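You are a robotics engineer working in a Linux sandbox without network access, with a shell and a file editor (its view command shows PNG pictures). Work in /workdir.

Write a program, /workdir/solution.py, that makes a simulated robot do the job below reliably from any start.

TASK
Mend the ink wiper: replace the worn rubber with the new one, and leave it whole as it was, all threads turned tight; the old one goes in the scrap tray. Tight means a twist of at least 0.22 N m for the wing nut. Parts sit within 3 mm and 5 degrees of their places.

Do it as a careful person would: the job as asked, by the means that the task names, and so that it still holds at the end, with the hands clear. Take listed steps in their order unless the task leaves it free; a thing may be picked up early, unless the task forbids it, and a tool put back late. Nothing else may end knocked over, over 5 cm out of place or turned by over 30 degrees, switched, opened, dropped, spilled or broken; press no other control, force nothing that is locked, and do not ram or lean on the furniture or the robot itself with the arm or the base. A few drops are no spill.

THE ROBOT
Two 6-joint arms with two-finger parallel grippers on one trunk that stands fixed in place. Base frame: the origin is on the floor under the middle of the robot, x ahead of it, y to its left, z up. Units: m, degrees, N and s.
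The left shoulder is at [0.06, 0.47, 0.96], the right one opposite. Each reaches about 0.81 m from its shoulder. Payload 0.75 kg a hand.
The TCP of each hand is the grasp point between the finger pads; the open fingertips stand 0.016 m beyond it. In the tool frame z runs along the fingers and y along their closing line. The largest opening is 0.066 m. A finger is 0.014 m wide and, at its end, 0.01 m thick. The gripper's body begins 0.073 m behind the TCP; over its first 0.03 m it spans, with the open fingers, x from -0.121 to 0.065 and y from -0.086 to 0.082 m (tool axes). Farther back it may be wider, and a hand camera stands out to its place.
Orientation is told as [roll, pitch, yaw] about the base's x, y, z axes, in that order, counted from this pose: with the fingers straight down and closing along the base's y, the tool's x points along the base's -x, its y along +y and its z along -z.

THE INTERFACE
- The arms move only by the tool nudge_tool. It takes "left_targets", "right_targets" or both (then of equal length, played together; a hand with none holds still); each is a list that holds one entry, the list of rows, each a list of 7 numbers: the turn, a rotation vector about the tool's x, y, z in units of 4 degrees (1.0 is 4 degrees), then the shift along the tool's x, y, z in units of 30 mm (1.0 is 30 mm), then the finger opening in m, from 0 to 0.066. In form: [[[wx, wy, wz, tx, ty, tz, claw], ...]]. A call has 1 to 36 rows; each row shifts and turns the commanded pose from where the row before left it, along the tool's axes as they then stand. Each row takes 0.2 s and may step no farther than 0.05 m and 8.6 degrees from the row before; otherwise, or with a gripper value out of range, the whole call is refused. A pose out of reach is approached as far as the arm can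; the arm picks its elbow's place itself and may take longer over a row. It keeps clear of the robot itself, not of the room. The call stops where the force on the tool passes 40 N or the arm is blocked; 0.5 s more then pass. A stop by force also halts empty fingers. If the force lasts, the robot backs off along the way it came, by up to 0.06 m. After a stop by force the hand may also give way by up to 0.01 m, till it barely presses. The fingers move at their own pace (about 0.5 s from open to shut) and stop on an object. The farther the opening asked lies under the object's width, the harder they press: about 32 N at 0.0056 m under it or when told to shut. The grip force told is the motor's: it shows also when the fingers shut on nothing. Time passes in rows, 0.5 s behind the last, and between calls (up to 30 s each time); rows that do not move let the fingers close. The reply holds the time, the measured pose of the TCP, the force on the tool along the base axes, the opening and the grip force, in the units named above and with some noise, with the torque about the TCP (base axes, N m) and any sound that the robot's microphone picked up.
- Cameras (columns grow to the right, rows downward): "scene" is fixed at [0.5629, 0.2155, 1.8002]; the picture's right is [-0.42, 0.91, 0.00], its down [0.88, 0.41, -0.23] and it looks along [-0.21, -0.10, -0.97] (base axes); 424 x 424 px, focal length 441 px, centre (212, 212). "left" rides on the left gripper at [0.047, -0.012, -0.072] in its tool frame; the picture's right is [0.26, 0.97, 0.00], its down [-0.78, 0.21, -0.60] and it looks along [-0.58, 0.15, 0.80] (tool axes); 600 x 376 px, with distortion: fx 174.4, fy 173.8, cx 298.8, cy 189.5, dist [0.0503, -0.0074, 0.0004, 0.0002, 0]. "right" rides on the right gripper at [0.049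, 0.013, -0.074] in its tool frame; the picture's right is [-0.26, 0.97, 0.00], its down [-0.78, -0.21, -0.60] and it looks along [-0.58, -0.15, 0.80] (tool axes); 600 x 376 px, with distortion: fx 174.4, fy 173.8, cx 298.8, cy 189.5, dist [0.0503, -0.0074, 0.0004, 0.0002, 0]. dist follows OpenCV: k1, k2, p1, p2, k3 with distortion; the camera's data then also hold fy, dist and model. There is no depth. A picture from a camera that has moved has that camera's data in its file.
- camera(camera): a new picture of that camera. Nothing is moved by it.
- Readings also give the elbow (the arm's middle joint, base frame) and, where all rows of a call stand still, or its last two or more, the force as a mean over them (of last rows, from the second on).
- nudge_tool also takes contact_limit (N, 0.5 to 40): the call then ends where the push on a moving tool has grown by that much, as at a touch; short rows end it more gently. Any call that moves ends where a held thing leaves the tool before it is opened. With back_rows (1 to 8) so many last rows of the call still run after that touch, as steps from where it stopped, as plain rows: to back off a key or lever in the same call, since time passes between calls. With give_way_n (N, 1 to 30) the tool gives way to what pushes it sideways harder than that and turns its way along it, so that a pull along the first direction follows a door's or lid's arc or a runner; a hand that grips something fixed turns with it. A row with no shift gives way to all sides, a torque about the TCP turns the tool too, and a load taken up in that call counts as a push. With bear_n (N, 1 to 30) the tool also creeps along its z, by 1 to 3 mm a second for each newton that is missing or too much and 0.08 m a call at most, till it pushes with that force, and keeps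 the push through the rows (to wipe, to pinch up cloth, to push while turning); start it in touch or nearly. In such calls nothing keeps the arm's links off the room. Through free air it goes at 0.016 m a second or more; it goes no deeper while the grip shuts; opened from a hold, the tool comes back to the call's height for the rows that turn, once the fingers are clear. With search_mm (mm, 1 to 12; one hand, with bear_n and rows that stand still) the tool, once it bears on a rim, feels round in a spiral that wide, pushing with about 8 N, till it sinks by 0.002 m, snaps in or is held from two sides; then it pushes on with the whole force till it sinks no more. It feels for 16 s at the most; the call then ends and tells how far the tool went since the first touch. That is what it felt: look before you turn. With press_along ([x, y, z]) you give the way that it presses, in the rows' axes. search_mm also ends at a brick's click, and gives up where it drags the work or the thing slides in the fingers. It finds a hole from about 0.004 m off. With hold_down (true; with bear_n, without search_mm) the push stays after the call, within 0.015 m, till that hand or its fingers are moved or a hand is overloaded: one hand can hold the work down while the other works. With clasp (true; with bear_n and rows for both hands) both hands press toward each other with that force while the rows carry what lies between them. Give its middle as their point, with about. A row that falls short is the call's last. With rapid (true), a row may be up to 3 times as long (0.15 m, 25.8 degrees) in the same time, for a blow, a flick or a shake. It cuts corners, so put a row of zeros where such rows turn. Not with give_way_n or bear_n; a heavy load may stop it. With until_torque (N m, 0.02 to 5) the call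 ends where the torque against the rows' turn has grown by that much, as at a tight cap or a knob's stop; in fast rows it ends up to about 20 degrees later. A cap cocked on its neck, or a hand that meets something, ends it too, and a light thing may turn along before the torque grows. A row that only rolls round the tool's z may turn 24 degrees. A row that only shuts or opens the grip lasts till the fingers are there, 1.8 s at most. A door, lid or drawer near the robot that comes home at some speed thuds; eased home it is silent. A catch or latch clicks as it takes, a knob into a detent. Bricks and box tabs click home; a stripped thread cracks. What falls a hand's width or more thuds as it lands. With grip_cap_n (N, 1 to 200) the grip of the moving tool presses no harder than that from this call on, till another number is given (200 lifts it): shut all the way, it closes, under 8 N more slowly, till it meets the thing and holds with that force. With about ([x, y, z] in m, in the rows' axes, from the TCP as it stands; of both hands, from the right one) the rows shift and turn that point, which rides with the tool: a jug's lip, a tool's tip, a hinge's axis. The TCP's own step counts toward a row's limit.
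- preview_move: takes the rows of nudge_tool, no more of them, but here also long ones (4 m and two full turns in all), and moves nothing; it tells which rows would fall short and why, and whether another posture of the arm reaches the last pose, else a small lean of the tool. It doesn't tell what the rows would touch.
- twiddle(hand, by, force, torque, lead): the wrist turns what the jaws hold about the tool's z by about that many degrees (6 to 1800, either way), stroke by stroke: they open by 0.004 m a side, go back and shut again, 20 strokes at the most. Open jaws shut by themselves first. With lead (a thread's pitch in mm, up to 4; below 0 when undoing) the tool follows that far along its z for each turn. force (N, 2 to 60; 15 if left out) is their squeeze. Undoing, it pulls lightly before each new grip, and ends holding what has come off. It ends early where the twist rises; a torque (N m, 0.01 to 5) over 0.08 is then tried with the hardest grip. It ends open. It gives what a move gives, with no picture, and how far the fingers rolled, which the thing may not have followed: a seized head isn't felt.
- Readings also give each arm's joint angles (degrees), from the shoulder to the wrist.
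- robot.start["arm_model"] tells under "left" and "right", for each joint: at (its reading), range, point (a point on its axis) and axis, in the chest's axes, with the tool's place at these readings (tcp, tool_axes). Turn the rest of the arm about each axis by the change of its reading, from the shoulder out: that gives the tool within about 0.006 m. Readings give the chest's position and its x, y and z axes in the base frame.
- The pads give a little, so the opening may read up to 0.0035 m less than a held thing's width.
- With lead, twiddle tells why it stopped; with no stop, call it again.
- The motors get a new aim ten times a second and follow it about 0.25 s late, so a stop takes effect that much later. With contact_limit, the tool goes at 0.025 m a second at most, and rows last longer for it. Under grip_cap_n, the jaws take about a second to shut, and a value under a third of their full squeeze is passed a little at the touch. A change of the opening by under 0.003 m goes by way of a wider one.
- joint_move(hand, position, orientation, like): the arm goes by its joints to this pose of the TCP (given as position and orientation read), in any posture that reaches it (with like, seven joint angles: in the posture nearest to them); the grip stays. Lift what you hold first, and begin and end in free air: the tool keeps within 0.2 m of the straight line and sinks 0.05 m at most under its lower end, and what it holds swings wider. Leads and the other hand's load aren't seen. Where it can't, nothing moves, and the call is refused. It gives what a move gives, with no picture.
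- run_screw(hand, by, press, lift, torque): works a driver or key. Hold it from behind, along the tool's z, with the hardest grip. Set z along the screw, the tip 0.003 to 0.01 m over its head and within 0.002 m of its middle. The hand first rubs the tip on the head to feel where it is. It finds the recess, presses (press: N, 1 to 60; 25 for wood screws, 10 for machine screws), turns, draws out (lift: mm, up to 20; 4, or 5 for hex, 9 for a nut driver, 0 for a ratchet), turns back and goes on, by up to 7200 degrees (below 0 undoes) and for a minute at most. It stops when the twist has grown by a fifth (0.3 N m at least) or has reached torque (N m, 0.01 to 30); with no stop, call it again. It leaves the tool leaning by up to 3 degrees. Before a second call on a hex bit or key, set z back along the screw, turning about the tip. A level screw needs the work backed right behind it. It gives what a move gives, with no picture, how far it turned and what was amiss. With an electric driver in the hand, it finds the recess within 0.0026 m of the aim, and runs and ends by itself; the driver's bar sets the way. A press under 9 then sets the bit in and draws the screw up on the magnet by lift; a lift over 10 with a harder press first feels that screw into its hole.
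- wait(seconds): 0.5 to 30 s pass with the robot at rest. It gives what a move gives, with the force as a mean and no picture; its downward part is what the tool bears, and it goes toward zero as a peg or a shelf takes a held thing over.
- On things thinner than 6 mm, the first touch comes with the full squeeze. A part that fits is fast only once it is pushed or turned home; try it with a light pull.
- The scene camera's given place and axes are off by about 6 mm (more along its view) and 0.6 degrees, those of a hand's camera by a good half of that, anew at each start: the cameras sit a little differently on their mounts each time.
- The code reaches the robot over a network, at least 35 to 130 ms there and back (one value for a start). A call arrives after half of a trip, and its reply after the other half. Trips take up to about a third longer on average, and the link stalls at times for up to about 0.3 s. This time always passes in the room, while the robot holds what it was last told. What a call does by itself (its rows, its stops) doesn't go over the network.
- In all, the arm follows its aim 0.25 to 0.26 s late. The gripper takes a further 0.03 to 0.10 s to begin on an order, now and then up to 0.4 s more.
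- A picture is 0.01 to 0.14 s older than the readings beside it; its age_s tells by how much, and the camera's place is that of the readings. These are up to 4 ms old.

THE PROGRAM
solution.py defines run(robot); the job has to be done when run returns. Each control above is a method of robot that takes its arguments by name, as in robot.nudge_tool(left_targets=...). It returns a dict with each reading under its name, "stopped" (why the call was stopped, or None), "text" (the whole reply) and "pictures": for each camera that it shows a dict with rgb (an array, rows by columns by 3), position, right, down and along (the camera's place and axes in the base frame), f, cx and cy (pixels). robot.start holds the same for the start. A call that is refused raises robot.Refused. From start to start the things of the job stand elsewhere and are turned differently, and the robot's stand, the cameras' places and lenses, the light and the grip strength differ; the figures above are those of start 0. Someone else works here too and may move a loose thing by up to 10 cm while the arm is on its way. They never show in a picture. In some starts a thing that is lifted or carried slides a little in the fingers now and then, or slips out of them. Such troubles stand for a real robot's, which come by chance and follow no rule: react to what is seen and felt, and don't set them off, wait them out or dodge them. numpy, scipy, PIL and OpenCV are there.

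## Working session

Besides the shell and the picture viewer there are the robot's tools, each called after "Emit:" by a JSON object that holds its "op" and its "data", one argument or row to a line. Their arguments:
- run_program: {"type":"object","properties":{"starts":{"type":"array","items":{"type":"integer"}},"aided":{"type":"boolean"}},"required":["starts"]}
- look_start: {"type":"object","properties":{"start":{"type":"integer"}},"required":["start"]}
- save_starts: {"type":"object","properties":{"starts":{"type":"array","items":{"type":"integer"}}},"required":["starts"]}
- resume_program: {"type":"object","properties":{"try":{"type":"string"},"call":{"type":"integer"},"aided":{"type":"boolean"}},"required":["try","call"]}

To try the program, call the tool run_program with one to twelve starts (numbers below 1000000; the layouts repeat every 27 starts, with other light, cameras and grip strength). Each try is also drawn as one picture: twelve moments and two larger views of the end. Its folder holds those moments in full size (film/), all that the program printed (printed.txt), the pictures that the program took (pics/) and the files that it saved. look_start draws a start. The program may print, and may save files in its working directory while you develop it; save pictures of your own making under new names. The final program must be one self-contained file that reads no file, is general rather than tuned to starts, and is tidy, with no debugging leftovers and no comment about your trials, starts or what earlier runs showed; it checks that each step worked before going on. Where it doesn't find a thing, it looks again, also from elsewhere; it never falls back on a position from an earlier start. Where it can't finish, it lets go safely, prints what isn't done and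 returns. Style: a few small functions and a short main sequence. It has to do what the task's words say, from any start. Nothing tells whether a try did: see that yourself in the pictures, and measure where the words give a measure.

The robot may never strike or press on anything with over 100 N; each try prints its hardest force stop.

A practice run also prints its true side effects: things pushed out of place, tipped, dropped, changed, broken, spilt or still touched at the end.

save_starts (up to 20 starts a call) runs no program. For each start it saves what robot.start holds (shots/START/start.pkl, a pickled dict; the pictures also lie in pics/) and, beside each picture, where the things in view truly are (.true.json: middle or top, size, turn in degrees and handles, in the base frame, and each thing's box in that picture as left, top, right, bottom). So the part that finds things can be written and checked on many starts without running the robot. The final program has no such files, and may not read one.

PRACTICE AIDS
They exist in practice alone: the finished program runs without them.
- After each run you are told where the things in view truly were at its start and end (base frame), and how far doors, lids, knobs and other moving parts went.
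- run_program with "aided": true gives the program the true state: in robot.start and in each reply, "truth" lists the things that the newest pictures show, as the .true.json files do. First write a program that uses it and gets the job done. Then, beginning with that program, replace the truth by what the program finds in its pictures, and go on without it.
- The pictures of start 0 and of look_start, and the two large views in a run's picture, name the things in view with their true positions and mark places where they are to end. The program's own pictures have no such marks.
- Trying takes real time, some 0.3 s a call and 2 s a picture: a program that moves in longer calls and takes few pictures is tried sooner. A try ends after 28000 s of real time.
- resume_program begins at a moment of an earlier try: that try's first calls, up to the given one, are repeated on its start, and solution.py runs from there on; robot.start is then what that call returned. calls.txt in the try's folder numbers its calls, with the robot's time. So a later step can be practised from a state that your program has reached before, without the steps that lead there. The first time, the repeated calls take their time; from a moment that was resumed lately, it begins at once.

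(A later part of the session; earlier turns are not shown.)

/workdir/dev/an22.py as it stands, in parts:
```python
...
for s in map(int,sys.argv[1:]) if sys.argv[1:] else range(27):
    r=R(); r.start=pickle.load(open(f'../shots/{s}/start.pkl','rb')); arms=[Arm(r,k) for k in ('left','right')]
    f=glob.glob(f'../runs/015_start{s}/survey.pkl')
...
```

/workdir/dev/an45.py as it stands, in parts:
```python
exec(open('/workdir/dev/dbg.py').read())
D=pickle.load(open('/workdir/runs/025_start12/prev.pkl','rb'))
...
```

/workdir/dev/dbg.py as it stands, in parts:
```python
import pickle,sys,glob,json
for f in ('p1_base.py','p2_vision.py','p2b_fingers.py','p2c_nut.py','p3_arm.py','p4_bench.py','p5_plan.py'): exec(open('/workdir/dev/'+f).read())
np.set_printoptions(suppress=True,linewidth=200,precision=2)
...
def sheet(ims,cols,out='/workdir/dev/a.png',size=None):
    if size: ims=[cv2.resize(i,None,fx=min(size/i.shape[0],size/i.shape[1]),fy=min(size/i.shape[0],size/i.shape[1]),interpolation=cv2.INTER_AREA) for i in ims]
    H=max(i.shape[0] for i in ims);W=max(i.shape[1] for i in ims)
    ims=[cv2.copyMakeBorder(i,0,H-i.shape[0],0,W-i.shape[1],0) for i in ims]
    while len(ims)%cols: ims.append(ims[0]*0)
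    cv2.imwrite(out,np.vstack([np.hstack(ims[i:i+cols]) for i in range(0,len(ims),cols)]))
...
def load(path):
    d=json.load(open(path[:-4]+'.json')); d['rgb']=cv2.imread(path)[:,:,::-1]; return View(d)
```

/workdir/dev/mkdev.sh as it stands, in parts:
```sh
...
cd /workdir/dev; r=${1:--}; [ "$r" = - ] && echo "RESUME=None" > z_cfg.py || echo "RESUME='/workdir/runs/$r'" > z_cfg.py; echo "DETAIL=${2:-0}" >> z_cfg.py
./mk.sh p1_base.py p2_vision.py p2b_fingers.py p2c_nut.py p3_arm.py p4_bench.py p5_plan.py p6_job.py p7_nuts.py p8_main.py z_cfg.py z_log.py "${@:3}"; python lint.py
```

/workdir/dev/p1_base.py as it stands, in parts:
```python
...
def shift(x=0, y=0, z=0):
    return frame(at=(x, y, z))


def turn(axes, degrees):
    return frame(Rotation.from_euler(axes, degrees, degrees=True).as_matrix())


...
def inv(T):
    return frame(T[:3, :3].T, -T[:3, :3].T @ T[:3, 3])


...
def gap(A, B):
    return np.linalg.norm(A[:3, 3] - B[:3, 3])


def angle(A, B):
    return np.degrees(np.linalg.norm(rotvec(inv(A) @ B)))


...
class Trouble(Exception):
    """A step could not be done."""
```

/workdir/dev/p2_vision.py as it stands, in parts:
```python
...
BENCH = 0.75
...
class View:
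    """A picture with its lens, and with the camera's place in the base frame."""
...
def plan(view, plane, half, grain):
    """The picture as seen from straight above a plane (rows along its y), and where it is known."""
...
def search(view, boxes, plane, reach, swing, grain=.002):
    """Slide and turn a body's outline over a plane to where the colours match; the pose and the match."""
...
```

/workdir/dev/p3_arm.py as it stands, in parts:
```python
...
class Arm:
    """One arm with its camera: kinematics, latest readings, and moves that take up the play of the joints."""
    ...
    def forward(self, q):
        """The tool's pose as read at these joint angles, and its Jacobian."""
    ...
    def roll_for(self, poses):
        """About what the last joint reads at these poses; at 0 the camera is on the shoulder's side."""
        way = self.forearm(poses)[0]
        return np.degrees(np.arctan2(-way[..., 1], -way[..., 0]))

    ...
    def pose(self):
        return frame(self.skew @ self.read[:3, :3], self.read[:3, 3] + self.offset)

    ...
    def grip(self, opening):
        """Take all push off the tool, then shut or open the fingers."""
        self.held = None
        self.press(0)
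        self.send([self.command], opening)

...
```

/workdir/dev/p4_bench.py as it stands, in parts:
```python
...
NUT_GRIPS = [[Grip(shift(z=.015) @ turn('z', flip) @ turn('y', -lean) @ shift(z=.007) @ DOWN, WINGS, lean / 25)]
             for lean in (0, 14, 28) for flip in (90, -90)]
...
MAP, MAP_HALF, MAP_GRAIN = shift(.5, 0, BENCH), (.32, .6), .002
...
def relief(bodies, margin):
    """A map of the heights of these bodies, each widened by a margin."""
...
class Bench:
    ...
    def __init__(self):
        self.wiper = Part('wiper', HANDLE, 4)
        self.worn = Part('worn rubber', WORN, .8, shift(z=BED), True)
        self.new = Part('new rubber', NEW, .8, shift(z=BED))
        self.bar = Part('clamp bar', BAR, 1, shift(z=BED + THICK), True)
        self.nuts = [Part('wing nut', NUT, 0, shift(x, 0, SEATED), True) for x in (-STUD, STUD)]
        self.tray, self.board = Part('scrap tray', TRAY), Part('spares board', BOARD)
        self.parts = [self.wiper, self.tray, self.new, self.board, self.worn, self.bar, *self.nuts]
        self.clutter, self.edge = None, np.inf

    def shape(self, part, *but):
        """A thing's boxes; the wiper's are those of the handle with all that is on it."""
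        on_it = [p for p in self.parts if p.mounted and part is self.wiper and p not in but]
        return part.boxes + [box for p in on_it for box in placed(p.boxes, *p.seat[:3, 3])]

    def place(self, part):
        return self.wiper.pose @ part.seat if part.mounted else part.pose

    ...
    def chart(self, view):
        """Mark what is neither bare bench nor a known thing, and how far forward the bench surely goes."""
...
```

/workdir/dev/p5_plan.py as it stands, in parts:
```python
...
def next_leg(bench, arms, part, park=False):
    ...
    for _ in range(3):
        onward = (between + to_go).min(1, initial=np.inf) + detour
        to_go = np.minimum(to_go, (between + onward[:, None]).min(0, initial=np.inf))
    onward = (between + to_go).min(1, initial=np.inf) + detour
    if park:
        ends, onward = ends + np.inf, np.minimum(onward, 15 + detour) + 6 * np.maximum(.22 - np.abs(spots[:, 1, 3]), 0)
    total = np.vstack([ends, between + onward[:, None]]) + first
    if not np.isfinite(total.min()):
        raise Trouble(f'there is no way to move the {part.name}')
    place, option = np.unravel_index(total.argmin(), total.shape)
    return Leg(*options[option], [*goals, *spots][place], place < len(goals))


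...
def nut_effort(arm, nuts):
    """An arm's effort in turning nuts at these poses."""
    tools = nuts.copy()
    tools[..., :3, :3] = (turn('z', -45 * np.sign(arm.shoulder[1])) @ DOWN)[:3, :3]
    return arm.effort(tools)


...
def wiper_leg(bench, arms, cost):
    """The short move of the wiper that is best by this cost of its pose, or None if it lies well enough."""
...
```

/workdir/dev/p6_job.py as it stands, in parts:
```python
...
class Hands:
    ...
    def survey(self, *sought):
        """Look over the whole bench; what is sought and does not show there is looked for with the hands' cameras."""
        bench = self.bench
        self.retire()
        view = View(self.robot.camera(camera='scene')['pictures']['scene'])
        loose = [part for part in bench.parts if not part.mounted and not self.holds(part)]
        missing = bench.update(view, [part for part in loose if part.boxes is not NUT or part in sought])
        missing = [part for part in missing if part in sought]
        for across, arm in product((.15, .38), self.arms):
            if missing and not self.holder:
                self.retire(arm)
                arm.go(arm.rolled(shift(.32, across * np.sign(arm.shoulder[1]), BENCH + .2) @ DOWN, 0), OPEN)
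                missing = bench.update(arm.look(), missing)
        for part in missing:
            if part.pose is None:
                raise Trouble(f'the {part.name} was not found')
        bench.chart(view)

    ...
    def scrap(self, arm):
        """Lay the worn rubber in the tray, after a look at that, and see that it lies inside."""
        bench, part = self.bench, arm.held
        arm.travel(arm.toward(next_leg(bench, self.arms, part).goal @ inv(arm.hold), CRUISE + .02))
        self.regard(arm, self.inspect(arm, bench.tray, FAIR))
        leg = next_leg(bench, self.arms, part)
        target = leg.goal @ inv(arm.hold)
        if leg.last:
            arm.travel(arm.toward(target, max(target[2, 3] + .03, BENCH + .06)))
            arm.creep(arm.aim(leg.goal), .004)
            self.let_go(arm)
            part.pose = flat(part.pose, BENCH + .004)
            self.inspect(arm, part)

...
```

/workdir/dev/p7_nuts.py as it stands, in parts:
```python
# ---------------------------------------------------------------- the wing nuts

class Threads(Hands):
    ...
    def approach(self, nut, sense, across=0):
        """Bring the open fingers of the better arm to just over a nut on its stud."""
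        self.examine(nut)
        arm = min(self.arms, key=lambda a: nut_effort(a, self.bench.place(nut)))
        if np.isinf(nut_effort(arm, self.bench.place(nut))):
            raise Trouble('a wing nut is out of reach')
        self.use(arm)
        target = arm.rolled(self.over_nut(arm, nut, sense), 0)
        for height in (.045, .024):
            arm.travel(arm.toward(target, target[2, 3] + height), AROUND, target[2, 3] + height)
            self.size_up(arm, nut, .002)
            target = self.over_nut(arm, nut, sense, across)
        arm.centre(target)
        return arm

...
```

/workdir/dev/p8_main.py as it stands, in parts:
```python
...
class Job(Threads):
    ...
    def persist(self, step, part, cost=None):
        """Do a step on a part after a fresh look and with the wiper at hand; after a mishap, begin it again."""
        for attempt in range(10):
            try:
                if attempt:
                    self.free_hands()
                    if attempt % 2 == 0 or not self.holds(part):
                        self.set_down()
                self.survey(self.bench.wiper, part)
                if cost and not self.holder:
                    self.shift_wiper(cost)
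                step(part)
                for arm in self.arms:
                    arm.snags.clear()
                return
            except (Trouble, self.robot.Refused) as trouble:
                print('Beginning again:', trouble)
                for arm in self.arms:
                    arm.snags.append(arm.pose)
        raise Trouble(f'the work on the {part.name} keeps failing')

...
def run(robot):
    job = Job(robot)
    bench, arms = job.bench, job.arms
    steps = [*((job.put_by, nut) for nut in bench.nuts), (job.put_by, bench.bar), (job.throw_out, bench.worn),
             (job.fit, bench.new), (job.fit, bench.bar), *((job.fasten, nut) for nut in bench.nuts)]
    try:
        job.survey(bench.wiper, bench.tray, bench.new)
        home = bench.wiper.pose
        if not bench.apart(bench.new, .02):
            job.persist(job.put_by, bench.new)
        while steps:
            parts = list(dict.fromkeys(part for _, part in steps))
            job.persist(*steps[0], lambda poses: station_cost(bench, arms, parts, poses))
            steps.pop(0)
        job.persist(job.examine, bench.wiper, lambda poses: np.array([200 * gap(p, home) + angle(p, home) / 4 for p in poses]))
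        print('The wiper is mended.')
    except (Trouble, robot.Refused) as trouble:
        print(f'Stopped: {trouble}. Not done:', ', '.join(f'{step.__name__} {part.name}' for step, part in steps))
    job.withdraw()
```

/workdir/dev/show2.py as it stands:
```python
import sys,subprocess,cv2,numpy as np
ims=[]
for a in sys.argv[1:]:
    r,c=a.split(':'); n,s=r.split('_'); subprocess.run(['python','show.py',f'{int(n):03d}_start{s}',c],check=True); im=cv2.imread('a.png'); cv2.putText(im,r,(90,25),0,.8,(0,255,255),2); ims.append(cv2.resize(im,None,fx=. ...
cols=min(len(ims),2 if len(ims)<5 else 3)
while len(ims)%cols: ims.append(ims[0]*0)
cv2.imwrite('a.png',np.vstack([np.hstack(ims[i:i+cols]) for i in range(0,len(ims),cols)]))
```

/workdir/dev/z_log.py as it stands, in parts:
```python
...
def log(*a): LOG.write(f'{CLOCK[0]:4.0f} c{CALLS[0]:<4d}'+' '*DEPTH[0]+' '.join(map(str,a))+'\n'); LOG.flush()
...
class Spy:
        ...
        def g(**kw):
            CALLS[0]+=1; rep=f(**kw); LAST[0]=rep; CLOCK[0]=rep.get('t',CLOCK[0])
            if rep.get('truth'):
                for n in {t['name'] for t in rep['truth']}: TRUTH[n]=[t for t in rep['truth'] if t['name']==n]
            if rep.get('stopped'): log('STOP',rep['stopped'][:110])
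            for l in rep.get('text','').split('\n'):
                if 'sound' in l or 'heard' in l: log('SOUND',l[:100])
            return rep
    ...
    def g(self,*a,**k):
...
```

```bash
cd /workdir/dev; cat > plansim.py <<'E'
"""Offline run of the job's planning with ideal (slightly noisy) actions. usage: plansim.py seed noise starts..."""
exec(open('/workdir/dev/dbg.py').read())
for f in ('p6_job.py','p7_nuts.py','p8_main.py'): exec(open('/workdir/dev/'+f).read())
import time
LAY=pickle.load(open('lay.pkl','rb')); ims=[]; seed=int(sys.argv[1]); JIG=float(sys.argv[2])
def tpose(t,dy=0,a=0): return shift(*t['centre'][:2],BENCH)@turn('z',t['yaw']+a)@shift(y=dy)
class R:
    class Refused(Exception): pass
def noise(d=.001,a=.7): return shift(*rng.normal(0,d,2))@turn('z',rng.normal(0,a))
def draw(b,p,c): cv2.drawContours(im,cv2.findContours((relief([(b.shape(p),p.pose)],0)>BENCH).astype(np.uint8),1,1)[0],-1,c,2)
def tag(p): return {'wiper':'W','worn rubber':'old','new rubber':'new','clamp bar':'bar','wing nut':'nut'}[p.name]
class Sim(Job):
    def survey(self,*s):
        b=self.bench
        if b.wiper.pose is None:
            b.wiper.pose=noise(JIG,JIG*500)@tpose(L['clamp bar']) if 0 else tpose(L['clamp bar'])@noise(JIG,JIG*300); b.tray.pose=tpose(L['scrap tray'],a=90); b.board.pose=tpose(L['spares board']); n=L['new rubber']
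            b.new.pose=shift(z=n['centre'][2]-.754+.003*(n['tilt']>0))@tpose(n,dy=.0115)@noise(JIG,JIG*300)
            b.chart(v)
            if not aside: b.clutter[190:520,:170]&=~plan(v,MAP,MAP_HALF,MAP_GRAIN)[1][190:520,:170]
            im[b.clutter]=im[b.clutter]//2+np.array([120,0,0],np.uint8)
    def examine(self,p): pass
    def retire(self,*a): pass
    def free_hands(self): pass
    def lower(self): pass
    def take(self,arm,part,grip):
        part.pose=self.bench.place(part); part.mounted=False; arm.held,arm.hold=part,inv(grip.pose)@noise(); out.append(f'{tag(part)}:{arm.side[0]}{grip.cost:.1f}')
    def lay(self,arm,goal):
        p=arm.held
        if p is self.bench.wiper: out[-1]+=f'({gap(goal,p.pose)*1000:.0f},{angle(goal,p.pose):.0f})'
        p.pose=goal@noise(); arm.held=None; draw(self.bench,p,{'W':(0,255,255),'old':(0,128,255),'new':(0,255,0)}.get(tag(p),(255,255,255)))
    def scrap(self,arm): arm.held.pose=self.bench.tray.pose@shift(y=.0115,z=.004); arm.held=None; out[-1]+='T'
    def seat(self,arm): arm.held.mounted=True; arm.held=None; out[-1]+='S'
    start_nut=seat
    def approach(self,nut,*a):
        arm=min(self.arms,key=lambda a:nut_effort(a,self.bench.place(nut))); e=nut_effort(arm,self.bench.place(nut))
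        if np.isinf(e): raise Trouble('a wing nut is out of reach')
        return arm,e
    def unscrew(self,nut):
        arm,e=self.approach(nut); self.take(arm,nut,min((g for g,in NUT_GRIPS[:2]),key=lambda g:abs(arm.roll_for(self.bench.place(nut)@g.pose)))); out[-1]=f'U{arm.side[0]}{e:.1f}'
    def run_down(self,nut): arm,e=self.approach(nut); out[-1]+=f'{arm.side[0]}{e:.1f}'
    def tighten(self,nut): nut.tight=True
    def shift_wiper(self,cost):
        for _ in range(4):
            leg=wiper_leg(self.bench,self.arms,cost)
            if not leg: return
            self.take(leg.arm,self.bench.wiper,leg.grip); self.lay(leg.arm,leg.goal)
    def withdraw(self): b=self.bench; out.append(f'home {gap(b.wiper.pose,tpose(L["clamp bar"]))*1000:.0f},{angle(b.wiper.pose,tpose(L["clamp bar"])):.0f}')
exec(open('simhook.py').read())
Job=Sim; _print=print
def print(*a):
    t=' '.join(map(str,a)).replace('Beginning again: ','!').replace('there is no way to move the ','noway ').replace('The wiper is mended.','OK')[:40]
    if out[-1:]!=[t]: out.append(t)
for s in map(int,sys.argv[3:]) if sys.argv[3:] else range(27):
    rng=np.random.default_rng(s+100*seed); r=R(); r.start=pickle.load(open(f'../shots/{s}/start.pkl','rb')); out=[]; L=LAY[s]; t=time.time()
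    aside=sorted(f for d in glob.glob(f'../runs/02[3-9]_start{s}')+glob.glob(f'../runs/0[3-9]?_start{s}') for f in sorted(glob.glob(d+'/pics/0*_scene.png'))[1:2])
    v=load(aside[0]) if aside else View(r.start['pictures']['scene'])
    im=np.clip(plan(v,MAP,MAP_HALF,MAP_GRAIN)[0][:,:,::-1],0,255).astype(np.uint8).copy()
    run(r); _print(s,' '.join(out),f'[{time.time()-t:.0f}s]',flush=True)
    im=cv2.resize(im[::-1],None,fx=.5,fy=.5,interpolation=cv2.INTER_AREA); cv2.putText(im,str(s),(3,15),0,.5,(0,255,255)); ims.append(im)
sheet(ims,min(9,len(ims)),out=f'/workdir/dev/sim{seed}.png')
E
echo "" > simhook.py
(python plansim.py 0 0 $(seq 0 13) > o1.txt 2>&1 &  python plansim.py 1 0 $(seq 14 26) > o2.txt 2>&1; wait); cat o1.txt o2.txt
```

```text
0 W:l0.4(108,0) Ul0.0 Ur0.0 bar:l0.0 old:r0.0T new:l0.0S bar:l0.0S nut:l0.0Sl0.0 nut:r0.0Sr0.0 W:l0.4(108,0) OK home 1,0 [32s]
1 W:l0.4(60,0) Ul0.0 Ur0.0 bar:r0.0 old:r0.0T new:l0.0S bar:r0.0S nut:l0.0Sl0.0 nut:r0.0Sr0.0 W:l0.4(60,0) OK home 1,1 [43s]
2 new:l0.0 W:r0.8(60,0) Ul0.0 Ur0.0 bar:r0.4 old:r0.4T new:l0.0S bar:r0.4S nut:l0.0Sl0.0 nut:r0.0Sr0.0 W:r0.8(60,0) OK home 2,1 [31s]
3 Ul0.0 Ur0.0 bar:l0.0 old:r0.4T new:l0.0S bar:l0.0S nut:l0.0Sl0.0 nut:r0.0Sr0.0 OK home 0,0 [22s]
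4 Ul0.0 Ur0.0 bar:l0.0 old:r0.4T new:l0.0S bar:l0.0S nut:l0.0Sl0.0 nut:r0.0Sr0.0 OK home 0,0 [19s]
5 W:l0.4(126,40) Ul1.1 Ul0.0 bar:l0.8 !noway worn rubber Stopped: the work on the worn rubber kee home 125,41 [67s]
6 W:l0.4(63,0) Ul0.0 Ur0.0 bar:l0.0 old:r0.0T new:l0.0S bar:l0.0S nut:l0.0Sl0.0 nut:r0.0Sr0.0 W:l0.4(63,0) OK home 1,0 [31s]
7 Ul0.0 W:l1.1(32,0) Ul0.6 bar:l1.1 W:l0.8(22,8) W:l0.8(32,8) old:r1.1T W:l0.4(50,0) new:l0.0S bar:l1.1S nut:l0.0Sl0.0 nut:l0.0Sl0.5 W:l0.4(42,16) OK home 3,1 [19s]
8 Ur0.0 Ur0.0 bar:r0.0 old:r0.0T new:l0.8S bar:r0.0S nut:r0.0Sr0.0 nut:r0.0Sr0.0 OK home 0,0 [24s]
9 W:l2.8(85,40) Ul0.0 Ur0.6 bar:l0.4 old:r0.8T new:l0.3S bar:l0.4S nut:l0.0Sl0.0 nut:r0.0Sr0.6 W:r1.1(78,40) OK home 8,1 [24s]
10 W:l0.0(54,0) Ul0.0 Ul0.0 bar:l0.0 old:r1.1T new:l0.0S bar:l0.0S nut:l0.0Sl0.0 nut:l0.0Sl0.0 W:l0.0(54,0) OK home 1,2 [23s]
11 W:l0.4(122,16) Ul0.0 Ur0.0 bar:l0.0 old:r0.4T new:l0.0S bar:l0.0S nut:l0.0Sl0.0 nut:r0.0Sr0.0 W:l0.4(122,16) OK home 2,1 [29s]
12 Ur0.0 Ur0.0 bar:r0.0 old:r0.0T new:r0.8S bar:r0.0S nut:r0.0Sr0.0 nut:r0.0Sr0.0 OK home 0,0 [67s]
13 W:l0.0(50,16) Ul0.0 Ul0.0 bar:l0.4 old:r0.8T new:l0.0S bar:l0.0S nut:l0.0Sl0.0 nut:l0.0Sl0.0 W:l0.0(50,16) OK home 2,0 [29s]
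14 Ul0.1 Ur0.0 bar:l0.4 old:r0.4T new:l0.0S bar:l0.0S nut:l0.0Sl0.1 nut:r0.0Sr0.0 OK home 0,0 [25s]
15 W:r0.0(108,0) Ul0.0 Ur0.0 bar:r0.0 old:r0.0T new:l0.0S bar:r0.0S nut:l0.0Sl0.0 nut:r0.0Sr0.0 W:r0.0(108,0) OK home 2,1 [38s]
16 W:l0.0(45,0) Ul0.0 Ur0.0 bar:l0.0 old:r0.0T new:l0.0S bar:l0.0S nut:l0.0Sl0.0 nut:r0.0Sr0.0 W:l0.0(45,0) OK home 2,0 [31s]
17 W:l0.0(135,8) Ul0.0 Ur0.0 bar:l0.0 old:r0.0T new:l0.0S bar:l0.0S nut:l0.0Sl0.0 nut:r0.0Sr0.0 W:l0.0(135,8) OK home 1,2 [30s]
18 W:r0.0(58,0) Ur0.0 Ur0.0 bar:r0.0 old:r0.0T new:l0.8S bar:r0.0S nut:r0.0Sr0.0 nut:r0.0Sr0.0 W:r0.0(58,0) OK home 1,0 [41s]
19 Ul0.0 Ul0.0 bar:l0.0 old:r1.1T new:l0.0S bar:l0.0S nut:l0.0Sl0.0 nut:l0.0Sl0.0 OK home 0,0 [30s]
20 Ul0.0 Ul0.3 bar:l0.0 old:r1.1T new:l0.0S bar:l0.0S nut:l0.0Sl0.0 nut:l0.0Sl0.3 OK home 0,0 [28s]
21 W:r0.4(126,0) Ul0.0 Ur0.0 bar:r0.0 old:r0.0T new:l0.0S bar:r0.0S nut:l0.0Sl0.0 nut:r0.0Sr0.0 W:r0.4(126,0) OK home 2,0 [32s]
22 W:l0.4(67,0) Ul0.0 Ur0.0 bar:l0.0 old:r0.0T new:l0.0S bar:l0.0S nut:l0.0Sl0.0 nut:r0.0Sr0.0 W:l0.4(67,0) OK home 1,1 [35s]
23 W:r0.0(61,0) Ur0.0 Ur0.0 bar:r0.4 old:r0.0T new:l0.8S bar:r0.4S nut:r0.0Sr0.0 nut:r0.0Sr0.0 W:r0.0(61,0) OK home 2,1 [34s]
24 W:l0.0(108,0) Ul0.0 Ur0.0 bar:l0.0 old:r0.0T new:l0.0S bar:l0.0S nut:l0.0Sl0.0 nut:r0.0Sr0.0 W:l0.0(108,0) OK home 3,1 [40s]
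25 W:l0.4(112,24) Ul0.0 Ul0.0 bar:l0.3 old:r1.1T new:l0.0S bar:l0.0S nut:l0.0Sl0.0 nut:l0.0Sl0.0 W:l0.4(112,24) OK home 3,1 [40s]
26 W:r0.0(110,32) Ur0.0 Ur0.0 bar:r0.3 old:r0.0T new:r1.1S bar:r0.0S nut:r0.0Sr0.0 nut:r0.0Sr0.0 W:r0.0(110,32) OK home 5,2 [41s]
```

```bash
cd /workdir/dev; cat > an47.py <<'E'
exec(open('dbg.py').read())
class R: pass
r=R(); r.start=pickle.load(open('../shots/12/start.pkl','rb')); arm=Arm(r,'right')
S=pickle.load(open('../runs/026_start12/sends.pkl','rb'))
for s in S:
    if s['side']=='right' and s['call'] in (445,447,449,452,456,460,463,481,484,490,497,515,520,526,550,558,564):
        T=arm.forward(s['q'])[0]; C=arm.forward(s['command']-s['sag']+s['bias'])[0]
        print(s['call'],s['by'],(T[:3,3]*1000).round(0),'cmd-',((C[:3,3]-T[:3,3])*1000).round(1),'z',T[:3,2].round(2),'x',T[:3,0].round(2),'wrist',((T[:3,3]-.2*T[:3,2])*1000).round(0),'q',np.degrees(s['q']).round(0),s['F'])
E
python an47.py; grep -n "^4[56][0-9] \|^call 4[56]" ../runs/026_start12/calls.txt | head -5; sed -n 455,458p ../runs/026_start12/calls.txt | cut -c1-300
```

```text
445 go [285. 105. 839.] cmd- [ 0.1 -0.4 -7.9] z [ 0.32  0.38 -0.87] x [ 0.29 -0.91 -0.29] wrist [ 220.   30. 1013.] q [ 72.  44.  70. -18.  39.  20.] [-2.7, -7.8, 1.9]
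447 go [289. 103. 803.] cmd- [ -1.9  -3.8 -13.1] z [ 0.38  0.37 -0.85] x [ 0.29 -0.92 -0.27] wrist [214.  30. 974.] q [ 73.  47.  72. -26.  35.  13.] [-1.1, 1.5, 1.7]
449 steer [280. 103. 802.] cmd- [-0.   0.2 -1.3] z [ 0.37  0.35 -0.86] x [ 0.28 -0.92 -0.26] wrist [205.  33. 973.] q [ 74.  47.  72. -26.  36.  12.] [-0.9, -2.6, -1.1]
452 steer [282. 105. 803.] cmd- [-1.7  0.4 -1.9] z [ 0.38  0.36 -0.85] x [ 0.29 -0.92 -0.26] wrist [207.  32. 974.] q [ 74.  47.  72. -26.  36.  12.] [0.7, 1.6, -1.0]
456 steer [281. 103. 792.] cmd- [ -0.6  -0.5 -11.4] z [ 0.37  0.36 -0.86] x [ 0.29 -0.92 -0.26] wrist [206.  31. 963.] q [ 74.  48.  72. -27.  35.  11.] [-2.1, -6.5, 1.6]
460 steer [281. 103. 792.] cmd- [  1.9  -6.4 -25.3] z [ 0.38  0.36 -0.86] x [ 0.29 -0.92 -0.26] wrist [206.  32. 963.] q [ 74.  48.  72. -27.  35.  11.] [-1.7, -5.7, 1.3]
463 steer [281. 104. 792.] cmd- [  2.1 -10.7 -35.6] z [ 0.37  0.36 -0.85] x [ 0.29 -0.92 -0.26] wrist [206.  32. 963.] q [ 74.  48.  72. -27.  35.  11.] [-1.5, -4.6, 2.4]
481 go [290. 118. 803.] cmd- [ -2.6  -3.9 -13.1] z [ 0.38  0.36 -0.85] x [ 0.28 -0.92 -0.26] wrist [214.  47. 974.] q [ 73.  51.  65. -25.  39.  14.] [0.2, -0.3, 2.1]
484 steer [280. 119. 802.] cmd- [ 2.1 -1.3 -2.1] z [ 0.38  0.35 -0.86] x [ 0.29 -0.93 -0.25] wrist [205.  50. 974.] q [ 74.  51.  65. -25.  40.  14.] [-1.7, -4.7, -0.6]
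490 steer [282. 120. 794.] cmd- [ -2.   -3.9 -15.2] z [ 0.37  0.36 -0.86] x [ 0.29 -0.92 -0.26] wrist [207.  48. 965.] q [ 74.  51.  66. -25.  38.  13.] [0.7, 0.3, 3.3]
497 steer [282. 119. 791.] cmd- [ -2.9 -10.3 -36.7] z [ 0.37  0.36 -0.86] x [ 0.29 -0.92 -0.26] wrist [207.  48. 963.] q [ 74.  51.  66. -25.  38.  13.] [-1.0, -1.6, 1.8]
515 go [286. 121. 800.] cmd- [ -0.9  -3.3 -12.8] z [ 0.29  0.23 -0.93] x [-0.21  0.96  0.17] wrist [228.  75. 985.] q [  73.   57.   50.  -15.   55. -159.] [1.0, 1.9, 1.4]
520 steer [286. 120. 799.] cmd- [ 0.9 -0.7 -1.3] z [ 0.29  0.23 -0.93] x [-0.21  0.96  0.17] wrist [228.  75. 985.] q [  73.   57.   50.  -15.   56. -158.] [1.5, 1.6, -1.7]
526 steer [286. 121. 779.] cmd- [ -2.5  -4.6 -15.3] z [ 0.29  0.23 -0.93] x [-0.22  0.96  0.17] wrist [227.  76. 964.] q [  73.   59.   50.  -15.   53. -159.] [0.1, 2.9, 10.9]
550 go [293. 104. 802.] cmd- [ -2.4  -2.8 -11.9] z [ 0.31  0.18 -0.93] x [ 0.1  -0.98 -0.15] wrist [232.  68. 989.] q [ 72.  55.  53. -16.  57.  15.] [1.0, 1.2, 2.0]
558 steer [289. 104. 778.] cmd- [ 0.3 -0.7 -8. ] z [ 0.3   0.18 -0.93] x [ 0.1  -0.98 -0.16] wrist [229.  67. 965.] q [ 73.  57.  55. -17.  54.  14.] [-3.5, -8.9, 1.3]
564 steer [291. 105. 778.] cmd- [  0.1  -4.3 -11.9] z [ 0.31  0.19 -0.93] x [ 0.1  -0.98 -0.16] wrist [229.  68. 965.] q [ 73.  57.  54. -17.  54.  14.] [-1.0, -4.0, 4.1]
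450:450 600.7 s nudge_tool
451:451 601.5 s nudge_tool
452:452 602.2 s nudge_tool
453:453 603.0 s nudge_tool
454:454 603.8 s nudge_tool
455 604.7 s nudge_tool
456 605.5 s nudge_tool
457 606.3 s nudge_tool
458 607.0 s nudge_tool
```

```bash
cd /workdir/runs; grep -n -B4 -A1 "TROUBLE" 026_start0/log.txt | cut -c1-200; for s in 0 8 15 26; do echo == $s; grep -E "SOUND|STOP|comes_off|check_seat -> True" 026_start$s/log.txt | cut -c1-150; grep -A14 " *tighten" 026_start$s/log.txt | grep release | cut -c1-120; done
```

```text
114- 423 c334  creep 55.4>49.2 of 52.5  [-0.2  1.6 -0.2] tilt0.6 b[0.07, -0.18]
115- 428 c340  creep 48.7>51.9 of 52.5  [-0.3 -0.  -0.1] tilt0.5 b[-0.12, -0.16]
116- 433 c343  wind -> False roll 127 z 31.0 w32.5 T-0.03 F[-1.2, -2.8, -0.2]
117- 437 c347  locate failed wiper s0.20 n79 k4 d[0.68, 0.38, 1.44]
118: 437 c347  TROUBLE the wiper is not where it was
119- 437 c347 free_hands
--
204- 733 c572 leg right g0.0 [ 478.4 -144.9  758.     8. ] True
205- 733 c572 scrap right
206- 733 c572  leg right g0.0 [ 478.4 -144.9  758.     8. ] True
207- 748 c575  locate failed scrap tray s0.34 n19 k4 d[3.8, 0.99, 2.83]
208: 748 c575  TROUBLE the scrap tray is not where it was
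209- 748 c575 free_hands
--
212- 750 c578 leg right g0.0 [ 466.5 -146.6  758.     8. ] True
213- 750 c578 scrap right
214- 750 c578  leg right g0.0 [ 466.5 -146.6  758.     8. ] True
215- 762 c580  locate failed scrap tray s0.15 n10 k4 d[4.28, 1.82, 2.61]
216: 762 c580  TROUBLE the scrap tray is not where it was
217- 762 c580 free_hands
== 0
 231 c183  comes_off -> False [-54.8   0.9  33.5   3.6  -0.3 -18.3] true [-55.   -0.3  42.  -18. ]t0 [55.   0.7 36.   1. ]t0
 246 c197  comes_off -> True [-56.2  -0.4  43.    1.6   1.5 161.5] true [-55.4  -0.3  51.  160. ]t3 [54.6 -0.2 35.   0. ]t0
 598 c468  comes_off -> True [55.2 -0.6 42.6  0.1 -0.4 38.5] true [190.1 137.3   9.  -49. ]t0 [54.2 -2.  53.  38. ]t3
 904 c674  check_seat -> True [-0.7 -0.2 11.2  1.4 -1.1  0.7] true [-0.4 -0.9 14.   0. ]t0
1065 c812  check_seat -> True [ 0.4  0.2 17.8  0.9 -0.2  0. ] true [ 0.5  0.3 22.  -1. ]t0
1336 c999  STOP stopped in row 15 (right hand): the torque grew by the amount asked; the commanded pose is now the measured on
1713 c1290 STOP stopped in row 16 (right hand): the torque grew by the amount asked; the commanded pose is now the measured on
1388 c1047 release lead 2.66 T 0.33 F [-2.0, -4.5, 20.8] w 0.0032
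1762 c1332 release lead 2.65 T 0.41 F [1.1, 0.3, 17.6] w 0.0034
== 8
 169 c135  comes_off -> False [-55.9   2.5  32.1   2.8  -0.9 -15.6] true [-55.2   1.1  41.  -16. ]t0 [55.2 -0.3 35.   0. ]t0
 185 c152  comes_off -> True [-56.6   5.7  42.    0.4   1.1 160.6] true [-55.2   2.3  52.  161. ]t6 [55.1 -0.1 35.   0. ]t0
 379 c320  comes_off -> False [ 54.5   1.6  32.7  -4.3   1.9 -63.4] true [139.6 -94.    9.   58. ]t0 [ 54.3   0.2  42.  -63. ]t1
 393 c332  comes_off -> True [ 55.6   4.6  40.8  -0.    0.3 113.3] true [138.5 -94.    9.   56. ]t0 [ 54.8   1.7  50.  113. ]t4
 720 c605  check_seat -> True [-1.8  0.1 11.4  0.5 -0.1 -0. ] true [-0.3  1.1 14.   0. ]t0
 810 c672  check_seat -> True [-0.5  0.3 17.9  1.8 -0.2 -0. ] true [-0.9 -0.  22.   0. ]t0
1070 c865  STOP stopped in row 14 (left hand): the torque grew by the amount asked; the commanded pose is now the measured one
1392 c1115 STOP stopped in row 14 (right hand): the torque grew by the amount asked; the commanded pose is now the measured on
1121 c904  release lead 2.76 T 0.4 F [1.3, -3.7, 19.0] w 0.0035
1435 c1154 release lead 2.64 T 0.4 F [2.6, 0.8, 19.1] w 0.0033
== 15
 248 c191  comes_off -> False [-56.   -1.   32.8   2.8  -0.8 -29.7] true [-54.5   0.9  42.  -31. ]t1 [54.8  0.5 36.   0. ]t1
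 264 c206  comes_off -> True [-56.7  -2.5  42.1   0.5   1.9 148.7] true [-56.5  -0.2  50.  147. ]t3 [54.8 -0.5 35.   0. ]t0
 451 c351  comes_off -> False [55.3  0.1 31.1  0.3  0.8 -6.4] true [-211.7   89.8    9.   139. ]t0 [54.3 -0.4 41.  -8. ]t0
 466 c365  comes_off -> True [ 54.    0.2  39.2   0.9  -0.2 173.9] true [-213.8   90.7    9.   139. ]t0 [ 54.3   0.6  50.  172. ]t3
 729 c569  check_seat -> True [ 0.9  0.1 10.3  0.8  0.6  0. ] true [ 0.8  0.2 14.   0. ]t0
 812 c638  check_seat -> True [ 0.5  0.  18.1 -0.1  0.3  0.1] true [ 0.2  0.7 22.   0. ]t0
1058 c812  STOP stopped in row 27 (left hand): the torque grew by the amount asked; the commanded pose is now the measured one
1406 c1070 STOP stopped in row 14 (right hand): the torque grew by the amount asked; the commanded pose is now the measured on
1113 c857  release lead 3.02 T 0.43 F [0.8, -0.5, 20.2] w 0.003
1449 c1107 release lead 3.0 T 0.4 F [0.5, -0.9, 18.6] w 0.0029
== 26
 227 c185  comes_off -> False [-54.3   1.6  32.    4.3  -1.1 -17.9] true [-54.8   0.6  42.  -18. ]t0 [54.2 -0.2 36.   0. ]t0
 242 c199  comes_off -> True [-55.6  -0.3  39.5  -0.1  -0.3 159.5] true [-56.3   0.7  49.  160. ]t4 [54.8 -0.2 35.   0. ]t0
 425 c348  comes_off -> False [ 54.6   0.6  32.8  -0.6  -0.5 -15.6] true [131.6 129.6   9.   76. ]t0 [ 54.6   0.9  41.  -14. ]t0
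 440 c361  comes_off -> True [ 53.3   0.8  43.1  -0.7   1.3 162.3] true [131.6 129.6   9.   76. ]t0 [ 54.6   0.9  52.  165. ]t2
 714 c586  check_seat -> True [-0.4  0.1 10.6  0.1  0.2 -0. ] true [ 0.4  0.5 14.   0. ]t0
 812 c668  check_seat -> True [-1.7  0.5 18.9  3.3 -0.1  0.1] true [-0.3  1.4 22.   0. ]t0
1067 c850  STOP stopped in row 13 (right hand): the torque grew by the amount asked; the commanded pose is now the measured on
1390 c1086 STOP stopped in row 13 (right hand): the torque grew by the amount asked; the commanded pose is now the measured on
1112 c891  release lead 2.91 T 0.41 F [3.9, 2.7, 20.5] w 0.0036
1436 c1130 release lead 2.98 T 0.44 F [-0.3, -0.7, 19.5] w 0.0032
```

```bash
cd /workdir/dev; python show2.py 26_0:347 26_0:575 26_0:580 26_0:331; sed -n 108,126p ../runs/026_start0/log.txt | cut -c1-170;  sed -n 217,236p ../runs/026_start0/log.txt | cut -c1-170
```

```text
 404 c320  wind -> False roll 125 z 31.0 w32.5 T-0.01 F[3.8, 4.5, 1.9]
 408 c324  locate wiper [  8.2 -30.2  -0.2   0.1  -0.1  32.7] s0.79 n124 k4 d[0.14, 0.18, 0.35]
 408 c324  size_up -> [ 31.  -52.4] fit z 30.4 s0.83 true [-122.1  193.7    9.    42. ]t0 [ 54.7   0.3  40.  -51. ]t0
 415 c328  wind -> False roll 124 z 31.5 w32.5 T-0.05 F[-0.3, -1.0, 1.5]
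 420 c332  locate wiper [ 26.7 -45.8  -0.5  -0.4   0.5  56.8] s0.58 n120 k4 d[0.41, 0.15, 0.28]
 420 c332  size_up -> [30.5 73.7] fit z 29.5 s0.63 true [120.1 255.6   9.  -15. ]t0 [54.9  0.8 41.  72. ]t0
 423 c334  creep 55.4>49.2 of 52.5  [-0.2  1.6 -0.2] tilt0.6 b[0.07, -0.18]
 428 c340  creep 48.7>51.9 of 52.5  [-0.3 -0.  -0.1] tilt0.5 b[-0.12, -0.16]
 433 c343  wind -> False roll 127 z 31.0 w32.5 T-0.03 F[-1.2, -2.8, -0.2]
 437 c347  locate failed wiper s0.20 n79 k4 d[0.68, 0.38, 1.44]
 437 c347  TROUBLE the wiper is not where it was
 437 c347 free_hands
 447 c357  creep 54.1>78.5 of 78.1  [ 0.1  0.4 -0. ] tilt0.3 b[-0.31, -0.1]
 448 c358 survey wiper wing nut1
 455 c362  missing wiper
 459 c364  missing wiper
 468 c368  missing wiper
 475 c372  missing wiper
 481 c376  missing wiper
 762 c580 free_hands
 764 c582 free_hands
 770 c584 survey wiper worn rubber
 770 c585  missing scrap tray clamp bar
 770 c585 leg right g0.0 [ 480.4 -167.8  758.  -178. ] True
 770 c585 scrap right
 770 c585  leg right g0.0 [ 480.4 -167.8  758.  -178. ] True
 788 c587  locate scrap tray [-9.9  9.9 -0.4 -0.1  0.2  1.3] s0.75 n50 k2 d[2.61, 0.53, 1.51] [ 491.2 -164.7  749.6 -170.7] scrap[ 478. -156.  765.]y-82.0t0
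 788 c587  regard [-0.4 -0.1 -0.  -0.3 -0.3  0.1] s0.94 n111 k4 d[1.07, 0.09, 0.4] rel [ -29.5 -182.9   92.3    0.3   -0.5  131.8] true [ -26.  -183.3   95.   132. ]t0
 788 c587  leg right g0.0 [ 501.2 -151.4  758.     9.3] True
 811 c598  creep 63.7>23.3 of 24.6  [ 0.2  0.6 -0.1] tilt0.4 b[0.14, 0.05]
 811 c598  release lead 0.3 T -0.01 F [0.4, -0.8, 2.7] w 0.0492
 817 c605  creep 23.6>40.0 of 39.6  [ 0.3  0.2 -0.1] tilt0.3 b[-0.23, 0.09]
 818 c607  locate worn rubber [-1.   0.5  1.3 -0.2  0.9 -0.2] s0.96 n135 k4 d[1.3, 0.19, 0.95] [ 500.  -151.9  755.3    9.2] worn[ 488. -155.  758.]y8.0t0
 818 c607 ===== fit new rubber
 818 c607 survey wiper new rubber
 825 c611  missing scrap tray clamp bar
 825 c611 examine new rubber
 829 c613  locate new rubber [-8.4  3.2  2.4 -6.4  5.6  1.6] s0.98 n272 k4 d[0.11, 0.16, 0.36] [ 437.9  413.8  764.4 -154. ] new[415. 430. 771.]y-156.0t8
 829 c613  check_seat -> False [390.3 221.2  14.4  -9.6  -6.9 154.9] true [381.  229.5  21.  155. ]t8Traceback (most recent call last):
  File "/workdir/dev/show.py", line 10, in <module>
    s=[x for x in S if x['call']==c][0]; v=getview(s); im=cv2.resize(np.clip(v.rgb[:,:,::-1],0,255).astype(np.uint8),None,fx=2,fy=2,interpolation=cv2.INTER_CUBIC)
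      ~~~~~~~~~~~~~~~~~~~~~~~~~~~~~~^^^
IndexError: list index out of range
Traceback (most recent call last):
  File "/workdir/dev/show2.py", line 4, in <module>
    r,c=a.split(':'); n,s=r.split('_'); subprocess.run(['python','show.py',f'{int(n):03d}_start{s}',c],check=True); im=cv2.imread('a.png'); cv2.putText(im,r,(90,25),0,.8,(0,255,255),2); ims.append(cv2.resize(im,None,fx=.8,fy=.8,interpolation=cv2.INTER_AREA))
                                        ~~~~~~~~~~~~~~^^^^^^^^^^^^^^^^^^^^^^^^^^^^^^^^^^^^^^^^^^^^^^^^^^^^^^^^^^^^
subprocess.CalledProcessError: Command '['python', 'show.py', '026_start0', '331']' returned non-zero exit status 1.
```

View /workdir/dev/a.png

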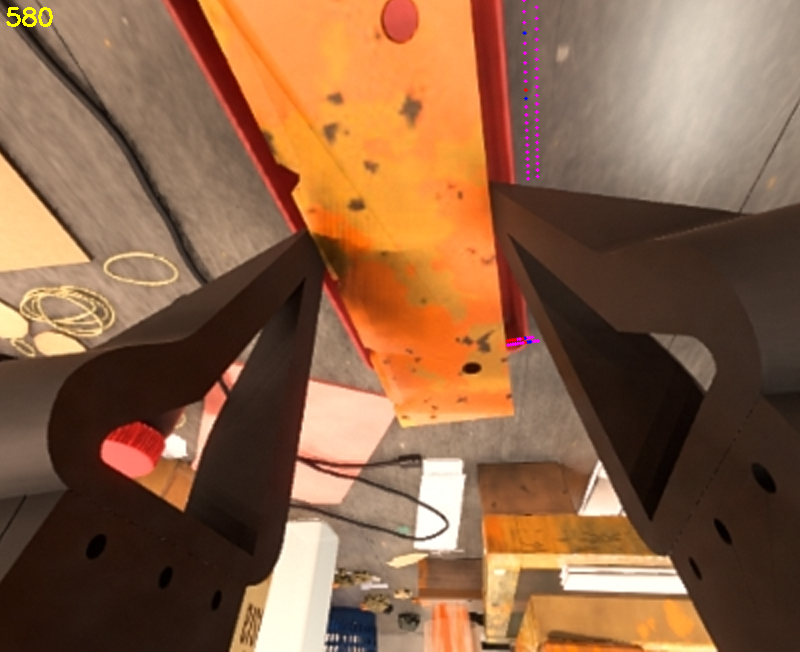

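```bash
cd /workdir/dev; cat > an48.py <<'E'
exec(open('dbg.py').read())
S=pickle.load(open(f'../runs/{sys.argv[1]}/sends.pkl','rb'))
for s in S:
    if int(sys.argv[2])<=s['call']<=int(sys.argv[3]):
        print(s['call'],s['by'][:6],f"z{(s['z']-BENCH)*1000:.1f}",'lead',np.degrees(s['command']-s['q']).round(2).tolist(),'sag',np.degrees(s['sag'])[1:3].round(2),'b',np.degrees(s['bias'])[1:3].round(2),'F',s['F'],'T',s['T'][2],s['held'][:3])
E
python an48.py 026_start0 305 345
```

```text
305 spin z53.5 lead [0.16, -1.04, -0.31, -0.1, -0.24, 0.35] sag [-0.99 -0.54] b [ 0.2  -0.17] F [-1.3, 0.5, 0.2] T -0.01 win
306 press z53.5 lead [-0.01, -1.0, -0.51, 0.0, -0.01, -0.09] sag [-0.99 -0.54] b [ 0.2  -0.17] F [0.4, -0.5, 0.7] T -0.05 
307 grip z53.6 lead [-0.02, -1.0, -0.5, 0.0, -0.03, -0.08] sag [-0.98 -0.54] b [ 0.2  -0.17] F [-0.5, -2.0, 0.9] T 0.01 
308 spin z54.7 lead [-0.05, -0.93, -0.4, -0.13, -0.04, -0.59] sag [-0.97 -0.51] b [ 0.22 -0.14] F [-0.7, -1.9, 0.3] T -0.01 
309 steer z50.5 lead [-0.11, -0.32, -0.43, -0.03, 0.21, -0.16] sag [-0.98 -0.57] b [ 0.2 -0.2] F [-0.7, -1.8, 1.8] T -0.03 
310 press z49.1 lead [-0.02, -1.22, -0.41, -0.02, -0.06, -0.09] sag [-1.05 -0.52] b [ 0.13 -0.15] F [0.4, 0.1, -0.9] T 0.03 
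311 grip z49.2 lead [-0.02, -1.17, -0.47, -0.09, 0.04, -0.02] sag [-1.05 -0.52] b [ 0.13 -0.15] F [-0.3, 1.1, 0.3] T -0.02 
312 spin z49.9 lead [0.05, -1.16, -0.35, 0.01, -0.4, 0.07] sag [-1.05 -0.52] b [ 0.13 -0.15] F [-3.0, -3.5, 0.1] T -0.05 win
313 press z49.8 lead [0.01, -1.04, -0.56, 0.03, 0.17, -0.1] sag [-1.05 -0.52] b [ 0.13 -0.15] F [1.7, 2.7, 0.0] T -0.07 
314 grip z49.6 lead [0.08, -1.1, -0.48, -0.05, 0.1, -0.4] sag [-1.07 -0.5 ] b [ 0.12 -0.13] F [-0.1, 2.9, -0.5] T -0.06 
315 spin z49.8 lead [0.07, -1.04, -0.55, -0.02, 0.02, -0.59] sag [-1.05 -0.52] b [ 0.13 -0.15] F [-3.8, -5.5, -1.2] T -0.02 
316 steer z51.0 lead [0.17, -2.0, -0.63, -0.02, -0.2, -0.01] sag [-1.13 -0.46] b [ 0.06 -0.09] F [-1.2, -0.3, -3.0] T 0.03 
317 steer z52.2 lead [0.09, -2.02, -0.8, 0.02, 0.14, 0.21] sag [-1.18 -0.47] b [ 0.   -0.11] F [0.6, 1.9, -2.4] T -0.07 
318 press z52.5 lead [-0.04, -1.13, -0.51, -0.06, 0.06, 0.02] sag [-1.17 -0.48] b [ 0.02 -0.12] F [0.8, 0.3, 1.0] T 0.0 
319 grip z52.7 lead [-0.03, -1.08, -0.57, -0.06, 0.07, 0.01] sag [-1.17 -0.48] b [ 0.02 -0.12] F [-2.9, -4.1, 0.0] T -0.01 
320 spin z52.9 lead [0.08, -1.15, -0.38, 0.07, -0.07, 0.54] sag [-1.17 -0.48] b [ 0.02 -0.12] F [3.8, 4.5, 1.9] T -0.01 win
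321 press z53.0 lead [-0.0, -1.16, -0.48, 0.0, -0.01, -0.1] sag [-1.17 -0.48] b [ 0.02 -0.12] F [-0.7, 0.2, 0.0] T -0.02 
322 grip z53.0 lead [-0.03, -1.15, -0.49, 0.03, 0.13, -0.05] sag [-1.17 -0.49] b [ 0.02 -0.12] F [3.2, 4.2, -1.2] T 0.0 
323 spin z53.1 lead [-0.03, -1.12, -0.54, 0.15, -0.02, -0.37] sag [-1.16 -0.5 ] b [ 0.03 -0.13] F [-0.4, -0.9, -0.4] T 0.02 
325 steer z53.7 lead [0.17, -1.14, -0.44, -0.11, -0.42, -0.51] sag [-1.15 -0.48] b [ 0.03 -0.11] F [-1.2, -1.4, -1.1] T 0.06 
326 press z53.5 lead [0.0, -1.17, -0.48, -0.03, 0.24, -0.01] sag [-1.16 -0.48] b [ 0.03 -0.11] F [2.7, 3.9, -0.7] T 0.01 
327 grip z54.0 lead [0.05, -1.06, -0.59, -0.17, -0.09, -0.22] sag [-1.15 -0.48] b [ 0.03 -0.11] F [1.5, 1.0, 0.5] T -0.06 
328 spin z54.3 lead [0.12, -1.16, -0.33, 0.2, -0.25, 0.48] sag [-1.16 -0.48] b [ 0.03 -0.11] F [-0.3, -1.0, 1.5] T -0.05 win
329 press z54.3 lead [-0.0, -1.15, -0.48, 0.01, 0.01, -0.19] sag [-1.16 -0.48] b [ 0.03 -0.11] F [-0.9, 0.5, 0.1] T 0.02 
330 grip z54.4 lead [-0.01, -1.16, -0.45, 0.01, -0.02, -0.19] sag [-1.16 -0.47] b [ 0.03 -0.1 ] F [1.7, 0.3, -0.5] T 0.03 
331 spin z54.4 lead [-0.01, -1.18, -0.4, -0.17, -0.03, -0.46] sag [-1.17 -0.45] b [ 0.02 -0.09] F [1.5, 2.6, -0.1] T -0.05 
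333 steer z53.7 lead [-0.2, -0.16, -0.47, -0.09, 0.24, 0.07] sag [-1.08 -0.55] b [ 0.11 -0.18] F [0.9, 0.6, 3.0] T -0.05 
334 steer z49.2 lead [-0.05, -0.5, -0.24, -0.17, 0.04, -0.54] sag [-1.11 -0.54] b [ 0.07 -0.18] F [-0.2, -1.2, 1.4] T 0.0 
335 steer z48.5 lead [0.2, -1.09, -0.72, -0.05, -0.15, -0.45] sag [-1.11 -0.6 ] b [ 0.08 -0.23] F [-2.0, -2.3, -0.9] T 0.03 
336 steer z48.5 lead [0.08, -1.14, -0.52, 0.01, 0.16, -0.09] sag [-1.12 -0.58] b [ 0.07 -0.21] F [1.2, 2.1, -0.1] T -0.01 
337 steer z48.6 lead [-0.16, -1.08, -0.65, 0.04, 0.47, 0.33] sag [-1.11 -0.6 ] b [ 0.08 -0.23] F [1.4, 1.9, -0.8] T -0.01 
338 steer z48.7 lead [-0.11, -1.12, -0.56, -0.03, 0.29, -0.08] sag [-1.11 -0.58] b [ 0.08 -0.22] F [2.9, 2.0, -1.0] T -0.01 
339 steer z49.1 lead [0.12, -2.15, -0.8, -0.03, -0.15, -0.5] sag [-1.21 -0.56] b [-0.03 -0.19] F [-1.3, -0.2, -3.9] T 0.01 
340 steer z51.9 lead [0.12, -2.21, -0.76, 0.06, -0.25, -0.4] sag [-1.3  -0.53] b [-0.12 -0.16] F [1.8, 2.1, -3.0] T -0.01 
341 press z52.7 lead [-0.02, -1.21, -0.53, -0.07, -0.01, 0.09] sag [-1.28 -0.53] b [-0.09 -0.16] F [3.4, 3.8, -0.9] T 0.03 
342 grip z52.7 lead [-0.02, -1.15, -0.65, -0.04, 0.19, -0.1] sag [-1.28 -0.53] b [-0.09 -0.16] F [1.6, 1.6, -0.7] T -0.03 
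343 spin z53.1 lead [-0.1, -1.14, -0.59, 0.01, 0.04, 0.4] sag [-1.28 -0.53] b [-0.09 -0.16] F [-1.2, -2.8, -0.2] T -0.03 win
344 press z53.2 lead [0.03, -1.29, -0.48, -0.08, -0.09, -0.27] sag [-1.28 -0.53] b [-0.09 -0.16] F [-2.6, -2.7, 1.0] T 0.05 
345 grip z53.3 lead [0.02, -1.29, -0.47, -0.08, -0.11, -0.16] sag [-1.27 -0.53] b [-0.09 -0.16] F [0.8, 0.7, -0.1] T 0.03 
```

```bash
cd /workdir/dev; cat > an49.py <<'E'
import re,sys,glob
for d in sorted(sum((glob.glob(f'/workdir/runs/{p}_start*') for p in sys.argv[1:]),[])):
    out=[]; mode=None
    for l in open(d+'/log.txt'):
        m=re.search(r'c\d+\s*(unscrew|run_down|tighten|take|lay|=====|start_nut)',l)
        if m:
            mode=m.group(1) if m.group(1) in('unscrew','run_down') else None
            if mode: out.append('|'+mode[0].upper())
        m=re.search(r'locate wiper \[(.*?)\]',l)
        if m and mode:
            v=[float(x) for x in m.group(1).split()]
            if abs(v[5])>2.5 or max(abs(v[3]),abs(v[4]))>2.5: out.append(f'{v[5]:.0f}/{max(abs(v[3]),abs(v[4])):.0f}')
    print(d.split('/')[-1],*out)
E
python an49.py 023 026
```

```text
023_start0 |U |U 9/0 5/1
023_start12 |U 9/1 |U 6/0 4/0
023_start2 |U |U 6/0 4/0
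023_start21 |U -3/1 18/0 |U |R -3/0 -3/0 |R
023_start5 |U 3/0 5/0 |U 9/0
023_start8 |U -1/3 55/1 |U 9/0 7/0 -6/0 11/7
026_start0 |U 0/3 -0/3 |U 6/0 9/0 33/0 57/0 34/1 |U |R -5/1 |R -0/3 -2/3
026_start12 |U 9/1 1/3 -0/3 |U -1/3 -1/3
026_start15 |U 3/1 4/0 3/0 3/0 1/3 -0/3 |U |R |R
026_start2
026_start26 |U 3/0 1/4 -1/4 |U 7/0 |R |R
026_start5 |U 1/4 -1/4 |U 4/0 0/3 -1/3
026_start7 |U 3/0 1/3 |U 16/1 26/4 12/6 4/7 0/7 17/1
026_start8 |U -1/3 2/4 -0/4 |U 13/0 15/0 1/4 -2/4 |R |R
```

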